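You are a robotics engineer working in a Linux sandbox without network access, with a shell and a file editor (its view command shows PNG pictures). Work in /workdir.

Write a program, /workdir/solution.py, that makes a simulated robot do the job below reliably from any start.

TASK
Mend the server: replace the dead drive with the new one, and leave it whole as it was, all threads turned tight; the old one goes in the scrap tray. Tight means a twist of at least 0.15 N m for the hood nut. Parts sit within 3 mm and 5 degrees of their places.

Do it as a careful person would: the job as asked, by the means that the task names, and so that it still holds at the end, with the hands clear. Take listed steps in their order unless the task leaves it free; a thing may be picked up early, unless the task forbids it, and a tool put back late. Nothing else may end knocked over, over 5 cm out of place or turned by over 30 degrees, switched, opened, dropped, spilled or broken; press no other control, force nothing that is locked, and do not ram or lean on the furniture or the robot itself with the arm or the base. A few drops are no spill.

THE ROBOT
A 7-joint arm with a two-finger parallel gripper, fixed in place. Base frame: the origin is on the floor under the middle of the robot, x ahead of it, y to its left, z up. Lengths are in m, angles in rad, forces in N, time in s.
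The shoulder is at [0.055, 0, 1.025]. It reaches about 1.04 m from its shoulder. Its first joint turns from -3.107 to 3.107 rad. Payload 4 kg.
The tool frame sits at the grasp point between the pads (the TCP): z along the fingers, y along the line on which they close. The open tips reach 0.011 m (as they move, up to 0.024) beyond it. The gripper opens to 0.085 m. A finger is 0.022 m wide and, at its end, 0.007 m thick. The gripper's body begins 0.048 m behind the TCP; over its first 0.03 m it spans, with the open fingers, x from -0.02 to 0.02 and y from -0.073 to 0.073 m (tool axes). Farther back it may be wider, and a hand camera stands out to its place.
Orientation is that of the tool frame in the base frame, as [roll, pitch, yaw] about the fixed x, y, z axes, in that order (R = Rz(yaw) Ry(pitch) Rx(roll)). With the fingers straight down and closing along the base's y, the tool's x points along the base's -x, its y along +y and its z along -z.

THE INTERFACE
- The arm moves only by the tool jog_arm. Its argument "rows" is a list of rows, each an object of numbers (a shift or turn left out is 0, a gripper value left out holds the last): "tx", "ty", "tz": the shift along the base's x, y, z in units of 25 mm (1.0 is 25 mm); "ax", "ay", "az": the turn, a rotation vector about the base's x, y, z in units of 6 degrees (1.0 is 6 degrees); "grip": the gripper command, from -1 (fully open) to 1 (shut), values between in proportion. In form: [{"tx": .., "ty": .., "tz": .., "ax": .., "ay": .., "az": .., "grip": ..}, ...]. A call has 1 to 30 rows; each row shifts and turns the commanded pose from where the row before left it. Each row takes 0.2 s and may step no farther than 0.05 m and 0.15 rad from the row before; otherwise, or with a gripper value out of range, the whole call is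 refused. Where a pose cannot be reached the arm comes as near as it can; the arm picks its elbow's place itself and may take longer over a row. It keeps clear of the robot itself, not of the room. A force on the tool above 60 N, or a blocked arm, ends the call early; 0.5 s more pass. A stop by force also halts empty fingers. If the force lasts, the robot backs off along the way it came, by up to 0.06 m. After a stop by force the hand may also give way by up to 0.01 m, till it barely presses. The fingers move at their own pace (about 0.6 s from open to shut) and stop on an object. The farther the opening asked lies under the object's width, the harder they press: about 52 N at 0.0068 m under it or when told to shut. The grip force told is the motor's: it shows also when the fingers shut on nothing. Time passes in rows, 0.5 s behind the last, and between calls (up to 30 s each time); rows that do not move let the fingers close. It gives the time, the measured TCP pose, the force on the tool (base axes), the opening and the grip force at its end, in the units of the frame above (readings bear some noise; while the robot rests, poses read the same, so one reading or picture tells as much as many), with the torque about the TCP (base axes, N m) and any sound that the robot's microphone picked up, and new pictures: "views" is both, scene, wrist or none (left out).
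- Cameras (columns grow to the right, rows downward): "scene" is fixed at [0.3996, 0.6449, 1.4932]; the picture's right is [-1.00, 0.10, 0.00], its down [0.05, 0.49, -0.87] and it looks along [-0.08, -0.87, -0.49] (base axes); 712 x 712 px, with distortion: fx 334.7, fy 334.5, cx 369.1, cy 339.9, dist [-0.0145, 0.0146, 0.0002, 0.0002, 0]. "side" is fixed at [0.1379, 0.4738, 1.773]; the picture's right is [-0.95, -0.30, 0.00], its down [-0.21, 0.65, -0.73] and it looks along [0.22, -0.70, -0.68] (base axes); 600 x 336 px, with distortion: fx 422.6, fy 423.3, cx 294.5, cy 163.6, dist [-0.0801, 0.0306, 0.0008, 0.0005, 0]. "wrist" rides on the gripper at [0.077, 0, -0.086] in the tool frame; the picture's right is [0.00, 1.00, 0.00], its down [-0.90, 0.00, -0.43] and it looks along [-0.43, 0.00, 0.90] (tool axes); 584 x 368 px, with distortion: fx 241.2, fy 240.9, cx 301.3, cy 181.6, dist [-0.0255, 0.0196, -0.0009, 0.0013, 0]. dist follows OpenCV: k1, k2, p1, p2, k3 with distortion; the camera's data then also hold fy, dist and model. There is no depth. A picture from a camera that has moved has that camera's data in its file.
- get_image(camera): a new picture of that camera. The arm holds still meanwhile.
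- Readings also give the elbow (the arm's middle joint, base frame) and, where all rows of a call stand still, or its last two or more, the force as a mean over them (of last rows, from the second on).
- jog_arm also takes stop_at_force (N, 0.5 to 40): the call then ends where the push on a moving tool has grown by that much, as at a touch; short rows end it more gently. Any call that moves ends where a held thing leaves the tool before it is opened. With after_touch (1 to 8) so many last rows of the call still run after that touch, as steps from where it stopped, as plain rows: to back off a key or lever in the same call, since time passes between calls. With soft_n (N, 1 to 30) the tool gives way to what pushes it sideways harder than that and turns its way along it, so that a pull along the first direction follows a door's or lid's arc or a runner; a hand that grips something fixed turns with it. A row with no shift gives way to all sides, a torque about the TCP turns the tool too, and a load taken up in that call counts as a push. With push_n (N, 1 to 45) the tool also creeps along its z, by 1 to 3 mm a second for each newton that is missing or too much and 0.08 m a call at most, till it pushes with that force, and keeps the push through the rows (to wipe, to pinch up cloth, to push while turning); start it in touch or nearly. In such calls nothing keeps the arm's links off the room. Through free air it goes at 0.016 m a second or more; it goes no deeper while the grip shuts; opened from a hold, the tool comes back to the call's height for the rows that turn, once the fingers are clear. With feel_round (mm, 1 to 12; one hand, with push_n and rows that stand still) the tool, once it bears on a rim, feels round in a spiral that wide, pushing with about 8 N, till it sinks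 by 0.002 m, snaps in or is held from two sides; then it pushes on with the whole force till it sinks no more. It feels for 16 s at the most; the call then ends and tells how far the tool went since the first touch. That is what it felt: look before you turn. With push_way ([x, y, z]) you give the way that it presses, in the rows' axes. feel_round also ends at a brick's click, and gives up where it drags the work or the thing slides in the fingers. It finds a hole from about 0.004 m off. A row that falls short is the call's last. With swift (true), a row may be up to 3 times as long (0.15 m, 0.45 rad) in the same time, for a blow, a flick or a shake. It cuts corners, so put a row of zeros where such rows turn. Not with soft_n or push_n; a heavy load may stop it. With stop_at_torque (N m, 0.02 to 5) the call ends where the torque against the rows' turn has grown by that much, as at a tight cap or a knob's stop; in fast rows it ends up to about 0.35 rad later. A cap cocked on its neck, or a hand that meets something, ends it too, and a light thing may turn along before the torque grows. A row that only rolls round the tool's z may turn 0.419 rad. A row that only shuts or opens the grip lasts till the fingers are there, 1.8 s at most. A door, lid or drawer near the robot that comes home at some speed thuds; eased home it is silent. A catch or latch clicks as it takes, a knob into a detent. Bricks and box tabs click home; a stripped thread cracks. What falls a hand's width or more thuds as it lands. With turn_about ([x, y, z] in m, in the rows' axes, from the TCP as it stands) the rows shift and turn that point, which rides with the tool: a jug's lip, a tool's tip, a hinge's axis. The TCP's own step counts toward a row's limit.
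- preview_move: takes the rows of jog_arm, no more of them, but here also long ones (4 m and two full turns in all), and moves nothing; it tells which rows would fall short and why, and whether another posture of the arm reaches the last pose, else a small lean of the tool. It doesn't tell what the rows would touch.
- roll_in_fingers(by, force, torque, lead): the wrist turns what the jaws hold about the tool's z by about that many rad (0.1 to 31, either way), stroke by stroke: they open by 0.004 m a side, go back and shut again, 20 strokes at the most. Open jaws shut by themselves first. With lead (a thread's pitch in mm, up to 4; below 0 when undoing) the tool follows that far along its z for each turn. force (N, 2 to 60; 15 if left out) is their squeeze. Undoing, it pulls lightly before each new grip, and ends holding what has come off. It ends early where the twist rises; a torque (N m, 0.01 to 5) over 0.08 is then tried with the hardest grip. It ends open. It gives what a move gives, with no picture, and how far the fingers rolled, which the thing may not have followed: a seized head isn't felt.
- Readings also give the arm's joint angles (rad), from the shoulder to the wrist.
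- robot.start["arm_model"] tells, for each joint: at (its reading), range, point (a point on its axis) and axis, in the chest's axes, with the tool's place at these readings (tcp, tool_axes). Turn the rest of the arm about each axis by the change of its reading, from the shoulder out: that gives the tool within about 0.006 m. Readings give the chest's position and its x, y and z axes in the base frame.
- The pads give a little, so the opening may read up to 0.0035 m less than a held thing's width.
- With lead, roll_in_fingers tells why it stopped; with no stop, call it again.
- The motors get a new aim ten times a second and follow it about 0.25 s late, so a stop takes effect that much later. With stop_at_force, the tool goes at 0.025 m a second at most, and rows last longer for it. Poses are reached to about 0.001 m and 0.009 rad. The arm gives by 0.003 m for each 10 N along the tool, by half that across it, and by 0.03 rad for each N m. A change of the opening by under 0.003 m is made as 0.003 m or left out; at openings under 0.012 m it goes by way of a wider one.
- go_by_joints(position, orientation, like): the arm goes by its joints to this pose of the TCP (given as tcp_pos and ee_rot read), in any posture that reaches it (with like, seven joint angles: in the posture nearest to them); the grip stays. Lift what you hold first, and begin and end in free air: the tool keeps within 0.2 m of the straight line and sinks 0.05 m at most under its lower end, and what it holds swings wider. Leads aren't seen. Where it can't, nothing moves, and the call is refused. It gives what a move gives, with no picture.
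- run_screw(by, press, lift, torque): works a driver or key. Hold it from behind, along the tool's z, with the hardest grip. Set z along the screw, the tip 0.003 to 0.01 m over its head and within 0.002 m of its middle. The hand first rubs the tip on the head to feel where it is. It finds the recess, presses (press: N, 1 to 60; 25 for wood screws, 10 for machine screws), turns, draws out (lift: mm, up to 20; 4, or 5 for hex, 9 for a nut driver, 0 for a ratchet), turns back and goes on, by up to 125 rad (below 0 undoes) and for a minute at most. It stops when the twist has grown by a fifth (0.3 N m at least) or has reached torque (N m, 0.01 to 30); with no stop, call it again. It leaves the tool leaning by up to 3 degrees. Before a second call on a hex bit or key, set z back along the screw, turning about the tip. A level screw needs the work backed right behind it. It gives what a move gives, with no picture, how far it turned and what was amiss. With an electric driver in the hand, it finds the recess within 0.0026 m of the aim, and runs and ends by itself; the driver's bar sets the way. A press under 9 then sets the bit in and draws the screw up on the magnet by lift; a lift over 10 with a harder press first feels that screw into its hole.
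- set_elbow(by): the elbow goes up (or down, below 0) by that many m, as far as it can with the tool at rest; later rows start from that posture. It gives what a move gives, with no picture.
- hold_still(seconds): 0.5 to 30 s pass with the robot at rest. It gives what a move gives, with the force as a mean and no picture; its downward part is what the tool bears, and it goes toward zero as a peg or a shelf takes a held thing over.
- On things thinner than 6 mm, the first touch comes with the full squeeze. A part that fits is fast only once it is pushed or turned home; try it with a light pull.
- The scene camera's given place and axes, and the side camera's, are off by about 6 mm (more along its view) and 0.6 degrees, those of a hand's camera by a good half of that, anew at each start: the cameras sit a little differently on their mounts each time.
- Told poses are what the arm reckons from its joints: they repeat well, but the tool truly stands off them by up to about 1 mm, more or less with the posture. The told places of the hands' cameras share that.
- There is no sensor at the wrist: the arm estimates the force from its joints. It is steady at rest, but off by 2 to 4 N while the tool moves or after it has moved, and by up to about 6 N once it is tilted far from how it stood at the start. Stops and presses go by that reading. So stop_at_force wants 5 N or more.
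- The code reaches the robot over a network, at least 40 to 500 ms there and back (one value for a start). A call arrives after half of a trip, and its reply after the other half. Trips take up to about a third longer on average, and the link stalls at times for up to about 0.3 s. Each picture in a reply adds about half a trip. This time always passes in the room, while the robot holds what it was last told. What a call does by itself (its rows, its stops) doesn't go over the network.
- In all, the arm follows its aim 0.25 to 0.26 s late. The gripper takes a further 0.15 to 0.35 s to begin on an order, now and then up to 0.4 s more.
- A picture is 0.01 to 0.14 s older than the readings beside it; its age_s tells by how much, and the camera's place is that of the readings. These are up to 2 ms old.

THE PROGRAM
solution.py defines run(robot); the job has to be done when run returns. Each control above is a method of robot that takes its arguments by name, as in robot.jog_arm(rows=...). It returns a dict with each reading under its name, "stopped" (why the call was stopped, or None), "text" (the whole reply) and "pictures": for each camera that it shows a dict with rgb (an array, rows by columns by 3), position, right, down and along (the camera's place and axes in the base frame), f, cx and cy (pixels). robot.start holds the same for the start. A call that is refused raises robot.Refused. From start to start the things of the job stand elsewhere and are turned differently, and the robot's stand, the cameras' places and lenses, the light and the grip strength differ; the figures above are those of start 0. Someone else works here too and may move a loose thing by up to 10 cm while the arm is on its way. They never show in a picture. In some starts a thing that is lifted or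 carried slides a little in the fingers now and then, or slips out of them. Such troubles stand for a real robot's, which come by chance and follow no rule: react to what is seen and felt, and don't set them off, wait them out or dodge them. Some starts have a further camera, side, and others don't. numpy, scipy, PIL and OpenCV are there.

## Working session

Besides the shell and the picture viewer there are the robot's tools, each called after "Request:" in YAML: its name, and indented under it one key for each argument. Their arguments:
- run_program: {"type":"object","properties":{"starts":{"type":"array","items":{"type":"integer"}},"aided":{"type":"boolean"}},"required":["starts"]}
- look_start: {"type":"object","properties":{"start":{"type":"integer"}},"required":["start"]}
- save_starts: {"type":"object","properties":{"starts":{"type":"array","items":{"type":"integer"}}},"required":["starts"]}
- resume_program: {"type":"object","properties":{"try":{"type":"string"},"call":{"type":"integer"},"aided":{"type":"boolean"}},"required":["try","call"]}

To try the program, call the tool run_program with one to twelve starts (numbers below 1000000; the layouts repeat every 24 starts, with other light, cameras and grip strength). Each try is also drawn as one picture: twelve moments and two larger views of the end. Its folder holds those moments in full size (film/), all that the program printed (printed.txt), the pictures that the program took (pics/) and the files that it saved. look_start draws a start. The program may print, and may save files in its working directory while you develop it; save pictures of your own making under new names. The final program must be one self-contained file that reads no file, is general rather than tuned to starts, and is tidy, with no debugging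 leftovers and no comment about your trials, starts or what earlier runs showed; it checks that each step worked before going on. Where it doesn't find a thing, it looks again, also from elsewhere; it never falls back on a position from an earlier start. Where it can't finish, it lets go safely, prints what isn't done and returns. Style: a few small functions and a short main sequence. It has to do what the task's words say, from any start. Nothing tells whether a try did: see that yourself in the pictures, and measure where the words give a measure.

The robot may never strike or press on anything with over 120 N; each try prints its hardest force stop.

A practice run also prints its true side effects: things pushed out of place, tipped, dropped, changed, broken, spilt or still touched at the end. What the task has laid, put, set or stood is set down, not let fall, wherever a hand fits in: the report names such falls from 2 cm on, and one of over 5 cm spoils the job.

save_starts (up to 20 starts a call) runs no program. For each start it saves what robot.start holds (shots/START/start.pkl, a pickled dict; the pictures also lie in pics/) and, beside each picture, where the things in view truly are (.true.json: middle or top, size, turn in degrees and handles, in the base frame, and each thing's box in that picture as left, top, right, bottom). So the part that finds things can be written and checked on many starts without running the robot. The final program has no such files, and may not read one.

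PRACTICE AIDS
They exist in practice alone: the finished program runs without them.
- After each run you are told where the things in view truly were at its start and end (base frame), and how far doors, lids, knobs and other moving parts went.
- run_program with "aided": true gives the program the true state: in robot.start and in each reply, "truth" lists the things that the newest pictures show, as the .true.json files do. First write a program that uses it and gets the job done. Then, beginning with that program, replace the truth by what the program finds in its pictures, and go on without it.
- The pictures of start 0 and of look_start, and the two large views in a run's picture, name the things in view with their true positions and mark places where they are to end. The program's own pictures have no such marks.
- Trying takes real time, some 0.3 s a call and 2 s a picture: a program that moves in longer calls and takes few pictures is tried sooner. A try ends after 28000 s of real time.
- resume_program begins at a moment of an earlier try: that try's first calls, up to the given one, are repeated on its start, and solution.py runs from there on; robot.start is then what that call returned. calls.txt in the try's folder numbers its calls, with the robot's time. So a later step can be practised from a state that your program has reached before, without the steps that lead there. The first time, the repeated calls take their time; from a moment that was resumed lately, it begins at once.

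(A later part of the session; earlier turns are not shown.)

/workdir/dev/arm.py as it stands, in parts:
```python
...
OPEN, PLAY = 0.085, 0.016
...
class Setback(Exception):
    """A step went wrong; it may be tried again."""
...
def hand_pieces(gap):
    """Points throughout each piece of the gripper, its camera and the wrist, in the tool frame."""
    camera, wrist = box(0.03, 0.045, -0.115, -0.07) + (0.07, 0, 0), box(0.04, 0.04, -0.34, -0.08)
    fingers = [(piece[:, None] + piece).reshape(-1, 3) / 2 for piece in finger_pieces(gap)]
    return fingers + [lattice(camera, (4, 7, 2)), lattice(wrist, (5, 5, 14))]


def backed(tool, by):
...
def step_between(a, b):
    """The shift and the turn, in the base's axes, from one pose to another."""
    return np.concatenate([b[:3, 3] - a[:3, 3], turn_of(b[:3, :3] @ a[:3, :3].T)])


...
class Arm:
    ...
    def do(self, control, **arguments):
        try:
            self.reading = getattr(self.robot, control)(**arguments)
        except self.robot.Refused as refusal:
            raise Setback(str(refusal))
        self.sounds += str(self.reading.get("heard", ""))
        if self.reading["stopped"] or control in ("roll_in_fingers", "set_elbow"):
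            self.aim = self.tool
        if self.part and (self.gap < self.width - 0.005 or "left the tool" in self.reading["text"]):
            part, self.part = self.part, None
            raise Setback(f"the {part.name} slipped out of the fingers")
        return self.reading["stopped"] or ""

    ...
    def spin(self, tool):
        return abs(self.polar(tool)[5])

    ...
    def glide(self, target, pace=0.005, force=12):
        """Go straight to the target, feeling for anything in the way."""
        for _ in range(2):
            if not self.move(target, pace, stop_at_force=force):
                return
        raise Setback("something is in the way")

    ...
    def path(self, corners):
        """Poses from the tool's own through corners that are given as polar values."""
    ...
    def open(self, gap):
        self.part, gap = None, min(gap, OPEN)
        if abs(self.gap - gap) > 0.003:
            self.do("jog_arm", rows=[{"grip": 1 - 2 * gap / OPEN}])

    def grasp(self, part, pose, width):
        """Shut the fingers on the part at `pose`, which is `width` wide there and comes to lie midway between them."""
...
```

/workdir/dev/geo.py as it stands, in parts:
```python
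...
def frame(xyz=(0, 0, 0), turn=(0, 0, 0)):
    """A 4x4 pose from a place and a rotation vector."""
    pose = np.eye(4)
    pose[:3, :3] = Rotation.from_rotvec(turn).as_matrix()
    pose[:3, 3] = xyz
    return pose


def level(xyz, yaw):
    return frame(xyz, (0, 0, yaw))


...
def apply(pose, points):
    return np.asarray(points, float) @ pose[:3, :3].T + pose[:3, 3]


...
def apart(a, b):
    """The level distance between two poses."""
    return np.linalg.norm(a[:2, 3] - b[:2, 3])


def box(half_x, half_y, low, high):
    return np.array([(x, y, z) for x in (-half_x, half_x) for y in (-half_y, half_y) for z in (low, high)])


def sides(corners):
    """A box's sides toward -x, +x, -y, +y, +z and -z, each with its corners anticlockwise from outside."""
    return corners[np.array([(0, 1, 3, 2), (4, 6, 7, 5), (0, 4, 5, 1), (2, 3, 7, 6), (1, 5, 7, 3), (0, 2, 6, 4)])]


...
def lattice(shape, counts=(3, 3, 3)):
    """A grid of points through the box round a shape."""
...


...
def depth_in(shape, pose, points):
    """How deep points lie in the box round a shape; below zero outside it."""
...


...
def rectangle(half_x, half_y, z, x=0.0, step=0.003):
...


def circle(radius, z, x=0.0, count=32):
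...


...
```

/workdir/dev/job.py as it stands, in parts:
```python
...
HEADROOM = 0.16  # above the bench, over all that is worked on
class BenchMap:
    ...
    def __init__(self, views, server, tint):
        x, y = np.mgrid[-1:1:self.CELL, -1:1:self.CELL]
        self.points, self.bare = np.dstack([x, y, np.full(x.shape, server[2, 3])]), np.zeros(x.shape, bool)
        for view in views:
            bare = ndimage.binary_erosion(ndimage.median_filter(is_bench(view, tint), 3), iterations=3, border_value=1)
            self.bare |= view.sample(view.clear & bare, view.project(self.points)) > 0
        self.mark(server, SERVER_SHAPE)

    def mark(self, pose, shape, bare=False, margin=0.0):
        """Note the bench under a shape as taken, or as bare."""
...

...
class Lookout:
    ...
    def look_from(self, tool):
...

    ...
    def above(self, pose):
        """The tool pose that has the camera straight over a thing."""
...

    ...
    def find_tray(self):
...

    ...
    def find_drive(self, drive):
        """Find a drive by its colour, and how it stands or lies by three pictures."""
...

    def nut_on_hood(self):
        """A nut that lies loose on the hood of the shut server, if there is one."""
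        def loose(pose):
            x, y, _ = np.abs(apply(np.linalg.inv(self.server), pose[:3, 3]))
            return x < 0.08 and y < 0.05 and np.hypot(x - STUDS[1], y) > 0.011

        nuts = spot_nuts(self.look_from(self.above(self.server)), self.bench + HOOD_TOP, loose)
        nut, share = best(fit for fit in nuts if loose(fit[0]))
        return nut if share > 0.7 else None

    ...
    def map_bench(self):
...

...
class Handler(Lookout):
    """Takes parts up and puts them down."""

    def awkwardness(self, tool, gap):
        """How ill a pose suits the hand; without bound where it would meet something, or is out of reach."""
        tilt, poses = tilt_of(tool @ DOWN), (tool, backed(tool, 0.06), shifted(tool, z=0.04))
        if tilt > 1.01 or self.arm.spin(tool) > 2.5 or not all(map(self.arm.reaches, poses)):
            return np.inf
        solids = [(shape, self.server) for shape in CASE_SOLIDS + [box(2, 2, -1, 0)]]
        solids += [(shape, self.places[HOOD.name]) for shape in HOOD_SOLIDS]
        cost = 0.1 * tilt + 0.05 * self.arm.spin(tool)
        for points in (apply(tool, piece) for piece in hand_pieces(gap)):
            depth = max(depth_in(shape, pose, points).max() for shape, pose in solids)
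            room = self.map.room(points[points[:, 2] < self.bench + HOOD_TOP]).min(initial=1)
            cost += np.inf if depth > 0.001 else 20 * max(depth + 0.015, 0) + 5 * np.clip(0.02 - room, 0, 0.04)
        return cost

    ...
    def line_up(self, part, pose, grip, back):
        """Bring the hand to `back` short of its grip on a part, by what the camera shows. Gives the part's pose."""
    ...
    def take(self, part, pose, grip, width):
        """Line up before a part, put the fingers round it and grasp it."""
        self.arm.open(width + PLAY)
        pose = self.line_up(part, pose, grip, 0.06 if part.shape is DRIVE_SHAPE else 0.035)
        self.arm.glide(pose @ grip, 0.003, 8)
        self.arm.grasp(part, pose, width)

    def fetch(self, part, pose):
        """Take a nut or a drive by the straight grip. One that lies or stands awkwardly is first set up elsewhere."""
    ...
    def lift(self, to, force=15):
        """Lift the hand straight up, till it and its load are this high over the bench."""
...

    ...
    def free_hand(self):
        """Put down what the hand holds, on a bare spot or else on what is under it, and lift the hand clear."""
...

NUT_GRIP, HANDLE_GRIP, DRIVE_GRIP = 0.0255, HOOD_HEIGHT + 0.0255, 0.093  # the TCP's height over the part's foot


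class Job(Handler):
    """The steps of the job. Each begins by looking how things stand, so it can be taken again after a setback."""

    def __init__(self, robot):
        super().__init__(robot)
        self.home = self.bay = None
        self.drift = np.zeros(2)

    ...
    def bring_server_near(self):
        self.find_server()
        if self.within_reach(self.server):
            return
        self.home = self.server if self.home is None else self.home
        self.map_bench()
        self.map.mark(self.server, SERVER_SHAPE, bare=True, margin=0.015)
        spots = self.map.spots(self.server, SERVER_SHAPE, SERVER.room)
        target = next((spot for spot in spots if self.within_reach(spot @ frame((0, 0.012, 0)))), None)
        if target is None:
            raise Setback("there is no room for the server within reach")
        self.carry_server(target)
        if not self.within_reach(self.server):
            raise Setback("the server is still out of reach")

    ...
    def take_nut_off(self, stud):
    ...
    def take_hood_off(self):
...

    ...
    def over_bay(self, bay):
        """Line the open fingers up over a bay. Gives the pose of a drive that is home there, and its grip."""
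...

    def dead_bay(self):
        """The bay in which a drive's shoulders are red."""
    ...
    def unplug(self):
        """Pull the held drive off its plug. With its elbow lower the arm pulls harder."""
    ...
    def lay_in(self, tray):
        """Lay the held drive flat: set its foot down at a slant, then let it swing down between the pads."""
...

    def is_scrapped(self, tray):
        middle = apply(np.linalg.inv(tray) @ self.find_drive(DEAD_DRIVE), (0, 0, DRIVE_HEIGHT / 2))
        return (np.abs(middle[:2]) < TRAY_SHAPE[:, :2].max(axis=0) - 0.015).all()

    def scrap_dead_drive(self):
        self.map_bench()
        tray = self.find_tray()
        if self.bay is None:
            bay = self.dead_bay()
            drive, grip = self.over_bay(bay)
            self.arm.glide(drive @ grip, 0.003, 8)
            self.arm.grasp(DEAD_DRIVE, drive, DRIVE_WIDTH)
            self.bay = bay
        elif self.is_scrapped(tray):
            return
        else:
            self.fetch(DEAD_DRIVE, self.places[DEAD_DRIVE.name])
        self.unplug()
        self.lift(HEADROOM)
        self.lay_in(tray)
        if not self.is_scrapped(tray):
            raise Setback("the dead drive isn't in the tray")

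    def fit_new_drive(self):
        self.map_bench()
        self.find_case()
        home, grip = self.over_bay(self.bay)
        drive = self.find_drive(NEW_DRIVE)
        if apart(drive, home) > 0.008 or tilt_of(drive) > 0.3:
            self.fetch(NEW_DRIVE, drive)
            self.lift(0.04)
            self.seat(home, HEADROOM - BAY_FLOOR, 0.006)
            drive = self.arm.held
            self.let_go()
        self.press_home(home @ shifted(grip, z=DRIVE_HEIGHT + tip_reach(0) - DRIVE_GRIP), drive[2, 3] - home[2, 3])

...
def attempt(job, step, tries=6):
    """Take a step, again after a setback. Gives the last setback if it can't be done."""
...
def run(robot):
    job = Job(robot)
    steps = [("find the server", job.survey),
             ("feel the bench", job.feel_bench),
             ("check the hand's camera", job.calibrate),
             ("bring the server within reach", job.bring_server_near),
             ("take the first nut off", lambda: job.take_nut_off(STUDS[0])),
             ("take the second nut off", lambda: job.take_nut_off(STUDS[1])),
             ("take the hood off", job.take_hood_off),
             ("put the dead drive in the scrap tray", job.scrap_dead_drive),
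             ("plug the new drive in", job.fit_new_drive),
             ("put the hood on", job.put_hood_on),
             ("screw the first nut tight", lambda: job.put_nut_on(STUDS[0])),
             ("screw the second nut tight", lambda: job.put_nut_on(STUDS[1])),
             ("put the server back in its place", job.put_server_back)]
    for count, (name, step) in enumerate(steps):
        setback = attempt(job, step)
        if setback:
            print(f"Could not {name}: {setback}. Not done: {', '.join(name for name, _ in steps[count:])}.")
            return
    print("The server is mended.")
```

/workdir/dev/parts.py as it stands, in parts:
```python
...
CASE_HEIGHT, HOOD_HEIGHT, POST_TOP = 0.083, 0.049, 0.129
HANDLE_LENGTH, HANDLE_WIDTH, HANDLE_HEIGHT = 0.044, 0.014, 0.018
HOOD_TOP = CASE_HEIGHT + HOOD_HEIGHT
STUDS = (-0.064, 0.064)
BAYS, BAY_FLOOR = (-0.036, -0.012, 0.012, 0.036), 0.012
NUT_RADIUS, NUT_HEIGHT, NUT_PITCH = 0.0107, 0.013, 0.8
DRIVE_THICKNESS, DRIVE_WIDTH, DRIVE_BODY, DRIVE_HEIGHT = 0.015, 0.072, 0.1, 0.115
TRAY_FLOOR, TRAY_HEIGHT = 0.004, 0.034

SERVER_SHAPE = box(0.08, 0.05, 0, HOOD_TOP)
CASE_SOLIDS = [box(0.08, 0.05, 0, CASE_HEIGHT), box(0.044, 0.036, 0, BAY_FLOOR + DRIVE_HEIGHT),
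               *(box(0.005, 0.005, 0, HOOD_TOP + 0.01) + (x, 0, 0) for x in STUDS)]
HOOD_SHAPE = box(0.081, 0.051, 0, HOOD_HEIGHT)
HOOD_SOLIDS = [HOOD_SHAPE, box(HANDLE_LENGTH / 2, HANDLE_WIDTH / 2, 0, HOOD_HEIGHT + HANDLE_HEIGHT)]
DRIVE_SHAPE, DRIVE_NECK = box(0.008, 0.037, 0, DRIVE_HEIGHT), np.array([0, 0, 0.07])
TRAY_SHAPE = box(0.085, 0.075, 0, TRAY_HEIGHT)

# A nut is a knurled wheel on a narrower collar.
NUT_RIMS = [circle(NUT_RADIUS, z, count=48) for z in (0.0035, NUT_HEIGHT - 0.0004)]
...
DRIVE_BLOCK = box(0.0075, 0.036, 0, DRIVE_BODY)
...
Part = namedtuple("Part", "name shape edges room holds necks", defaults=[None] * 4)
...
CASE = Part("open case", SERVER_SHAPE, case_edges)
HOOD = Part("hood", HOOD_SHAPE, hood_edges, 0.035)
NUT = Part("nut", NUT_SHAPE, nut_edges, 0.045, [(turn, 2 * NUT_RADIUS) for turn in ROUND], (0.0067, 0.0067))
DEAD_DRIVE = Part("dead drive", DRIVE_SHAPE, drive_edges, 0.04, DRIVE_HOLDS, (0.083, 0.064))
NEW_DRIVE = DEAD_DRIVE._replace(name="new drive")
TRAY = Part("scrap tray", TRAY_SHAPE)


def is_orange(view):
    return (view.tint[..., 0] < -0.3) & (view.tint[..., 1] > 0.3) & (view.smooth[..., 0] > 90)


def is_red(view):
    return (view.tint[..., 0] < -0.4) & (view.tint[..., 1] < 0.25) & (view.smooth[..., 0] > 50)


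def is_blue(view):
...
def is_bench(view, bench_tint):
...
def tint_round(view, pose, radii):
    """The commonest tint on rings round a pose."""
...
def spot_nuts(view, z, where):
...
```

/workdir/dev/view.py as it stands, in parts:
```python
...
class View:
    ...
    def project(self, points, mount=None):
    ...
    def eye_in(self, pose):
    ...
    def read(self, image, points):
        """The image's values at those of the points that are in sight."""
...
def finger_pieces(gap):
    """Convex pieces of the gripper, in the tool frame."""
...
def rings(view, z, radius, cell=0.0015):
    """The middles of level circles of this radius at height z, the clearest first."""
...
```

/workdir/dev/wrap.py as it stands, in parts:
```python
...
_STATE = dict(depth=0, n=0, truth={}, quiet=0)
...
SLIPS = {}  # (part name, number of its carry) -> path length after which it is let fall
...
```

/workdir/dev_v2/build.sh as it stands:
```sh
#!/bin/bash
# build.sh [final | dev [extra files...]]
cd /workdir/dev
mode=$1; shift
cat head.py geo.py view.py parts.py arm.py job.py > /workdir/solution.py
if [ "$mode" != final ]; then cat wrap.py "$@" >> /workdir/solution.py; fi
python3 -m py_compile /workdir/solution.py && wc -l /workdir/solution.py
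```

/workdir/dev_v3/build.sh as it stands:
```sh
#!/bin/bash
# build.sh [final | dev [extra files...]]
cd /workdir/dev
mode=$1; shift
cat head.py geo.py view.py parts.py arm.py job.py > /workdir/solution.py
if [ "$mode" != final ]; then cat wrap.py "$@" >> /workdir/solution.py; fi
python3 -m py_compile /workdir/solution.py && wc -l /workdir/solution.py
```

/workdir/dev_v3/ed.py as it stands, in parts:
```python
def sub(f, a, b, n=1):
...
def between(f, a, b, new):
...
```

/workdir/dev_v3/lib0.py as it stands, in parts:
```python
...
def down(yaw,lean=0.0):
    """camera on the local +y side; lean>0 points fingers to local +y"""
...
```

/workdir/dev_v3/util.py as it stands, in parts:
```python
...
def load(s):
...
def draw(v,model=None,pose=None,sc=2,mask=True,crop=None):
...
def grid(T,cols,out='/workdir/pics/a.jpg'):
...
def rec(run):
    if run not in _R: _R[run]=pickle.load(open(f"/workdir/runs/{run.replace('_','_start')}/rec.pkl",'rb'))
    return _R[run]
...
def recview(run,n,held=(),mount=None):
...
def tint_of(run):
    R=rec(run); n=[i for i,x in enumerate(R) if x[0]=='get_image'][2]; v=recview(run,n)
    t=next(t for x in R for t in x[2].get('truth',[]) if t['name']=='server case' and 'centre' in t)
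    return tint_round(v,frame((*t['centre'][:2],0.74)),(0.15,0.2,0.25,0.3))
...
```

```bash
cd /workdir; cp -r dev dev_v4; python3 - <<'E'
import json,glob
seen=set()
for f in sorted(glob.glob('/workdir/shots/*/pics/*.true.json'))[:40]:
    j=json.load(open(f)); j=j if isinstance(j,list) else j['things']
    d={t['name']:t for t in j if 'centre' in t}
    for k in ('spare drive tray','server leaflet','scrap tray'):
        if k in d and k not in seen: seen.add(k); print(d[k])
E
cat dev/ed.py
```

```text
{'name': 'spare drive tray', 'centre': [-0.046, -0.554, 0.752], 'size': [0.09, 0.12, 0.024], 'yaw': -179.0, 'tilt': 0, 'foot_top_z': [0.74, 0.764], 'box': [268, 394, 341, 467]}
{'name': 'scrap tray', 'centre': [0.404, -0.559, 0.757], 'size': [0.17, 0.15, 0.034], 'yaw': -179.0, 'tilt': 0, 'foot_top_z': [0.74, 0.774], 'box': [392, 224, 494, 324]}
{'name': 'server leaflet', 'centre': [0.231, -0.804, 0.873], 'size': [0.42, 0.193, 0.265], 'yaw': 173.0, 'tilt': 0, 'foot_top_z': [0.74, 1.005], 'box': [301, 355, 601, 601]}
def sub(f, a, b, n=1):
    f='/workdir/dev/'+f+'.py'; s=open(f).read()
    assert s.count(a)>=1, (f,a)
    assert n==0 or s.count(a)==1, ('many',f,a)
    open(f,'w').write(s.replace(a,b))
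def between(f, a, b, new):
    f='/workdir/dev/'+f+'.py'; s=open(f).read()
    i=s.index(a); j=s.index(b,i+1) if b else len(s)
    open(f,'w').write(s[:i]+new+s[j:])
```

```bash
cd /workdir; cat > dev/t46.py <<'E'
import sys; sys.path.insert(0,'/workdir/dev')
from util import *
nut=level((0.386,-0.491,0.74),0); T=[]
S=level((0.3307,-0.5768,0.7399),np.radians(-127.6))
print((np.linalg.inv(S)@nut)[:3,3])
tint=tint_round(recview('024_49',532),S,(0.15,0.2,0.25,0.3))
for n in (532,538,544,547,553,559,562,565,568,571):
    v=recview('024_49',n); p=v.project(apply(nut,[(0,0,0.013)]))[0]
    r=rings(v,0.753,NUT_RADIUS); d=np.linalg.norm(r[:,:2]-nut[:2,3],axis=1) if len(r) else []
    around=np.vstack([circle(s*0.022,0.74)[:,:3] for s in (1,1.3,1.6)]); bare=v.read(is_bench(v,tint),around+(0.386,-0.491,0))
    f=[(round(s,2),round(apart(q,nut),3)) for q,s in spot_nuts(v,0.74,lambda q:apart(q,nut)<0.03)]
    print(n,v.eye_in(S).round(2),p.round(),'ring',[(i,round(x,3)) for i,x in enumerate(d) if x<0.02],'bare',bare.mean().round(2) if len(bare) else None,f)
    x,y=p.astype(int)
    if 25<x<559 and 25<y<343:
        im=np.clip(255*(v.rgb[y-25:y+25,x-25:x+25]/255)**0.5,0,255).astype(np.uint8)[:,:,::-1]; im=cv2.resize(im,None,fx=5,fy=5,interpolation=cv2.INTER_CUBIC); cv2.putText(im,str(n),(3,14),0,0.5,(0,255,255)); T.append(im)
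grid(T,5)
E
rm -f pics/a.jpg; python3 dev/t46.py
```

```text
[-0.10171948 -0.00853684  0.0001    ]
532 [-0.05 -0.1   0.54] [261. 133.] ring [] bare 0.51 []
538 [-0.33 -0.04  0.54] [408. 151.] ring [] bare 0.52 []
544 [-0.06  0.05  0.33] [287. 213.] ring [] bare 0.45 []
547 [-0.05 -0.04  0.33] [255. 156.] ring [] bare 0.5 []
553 [-0.09 -0.02  0.33] [294. 157.] ring [(1, np.float64(0.01))] bare 0.48 [(np.float64(0.2), np.float64(0.009))]
559 [-0.15 -0.1   0.33] [315.  80.] ring [] bare 0.47 [(np.float64(0.39), np.float64(0.036))]
562 [-0.07  0.05  0.33] [290. 208.] ring [] bare 0.44 []
565 [-0.41 -0.17  0.33] [571. 105.] ring [(0, np.float64(0.0))] bare 0.51 [(np.float64(0.86), np.float64(0.001))]
568 [-0.13  0.07  0.33] [336. 212.] ring [] bare 0.48 []
571 [0.13 0.07 0.33] [195. 300.] ring [] bare 0.0 []
```

View /workdir/pics/a.jpg

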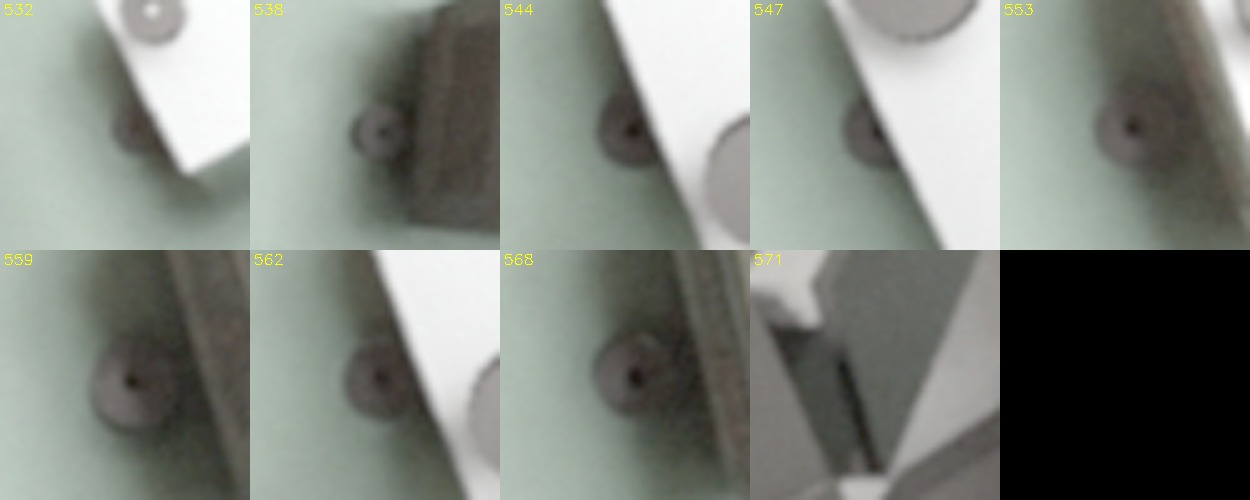

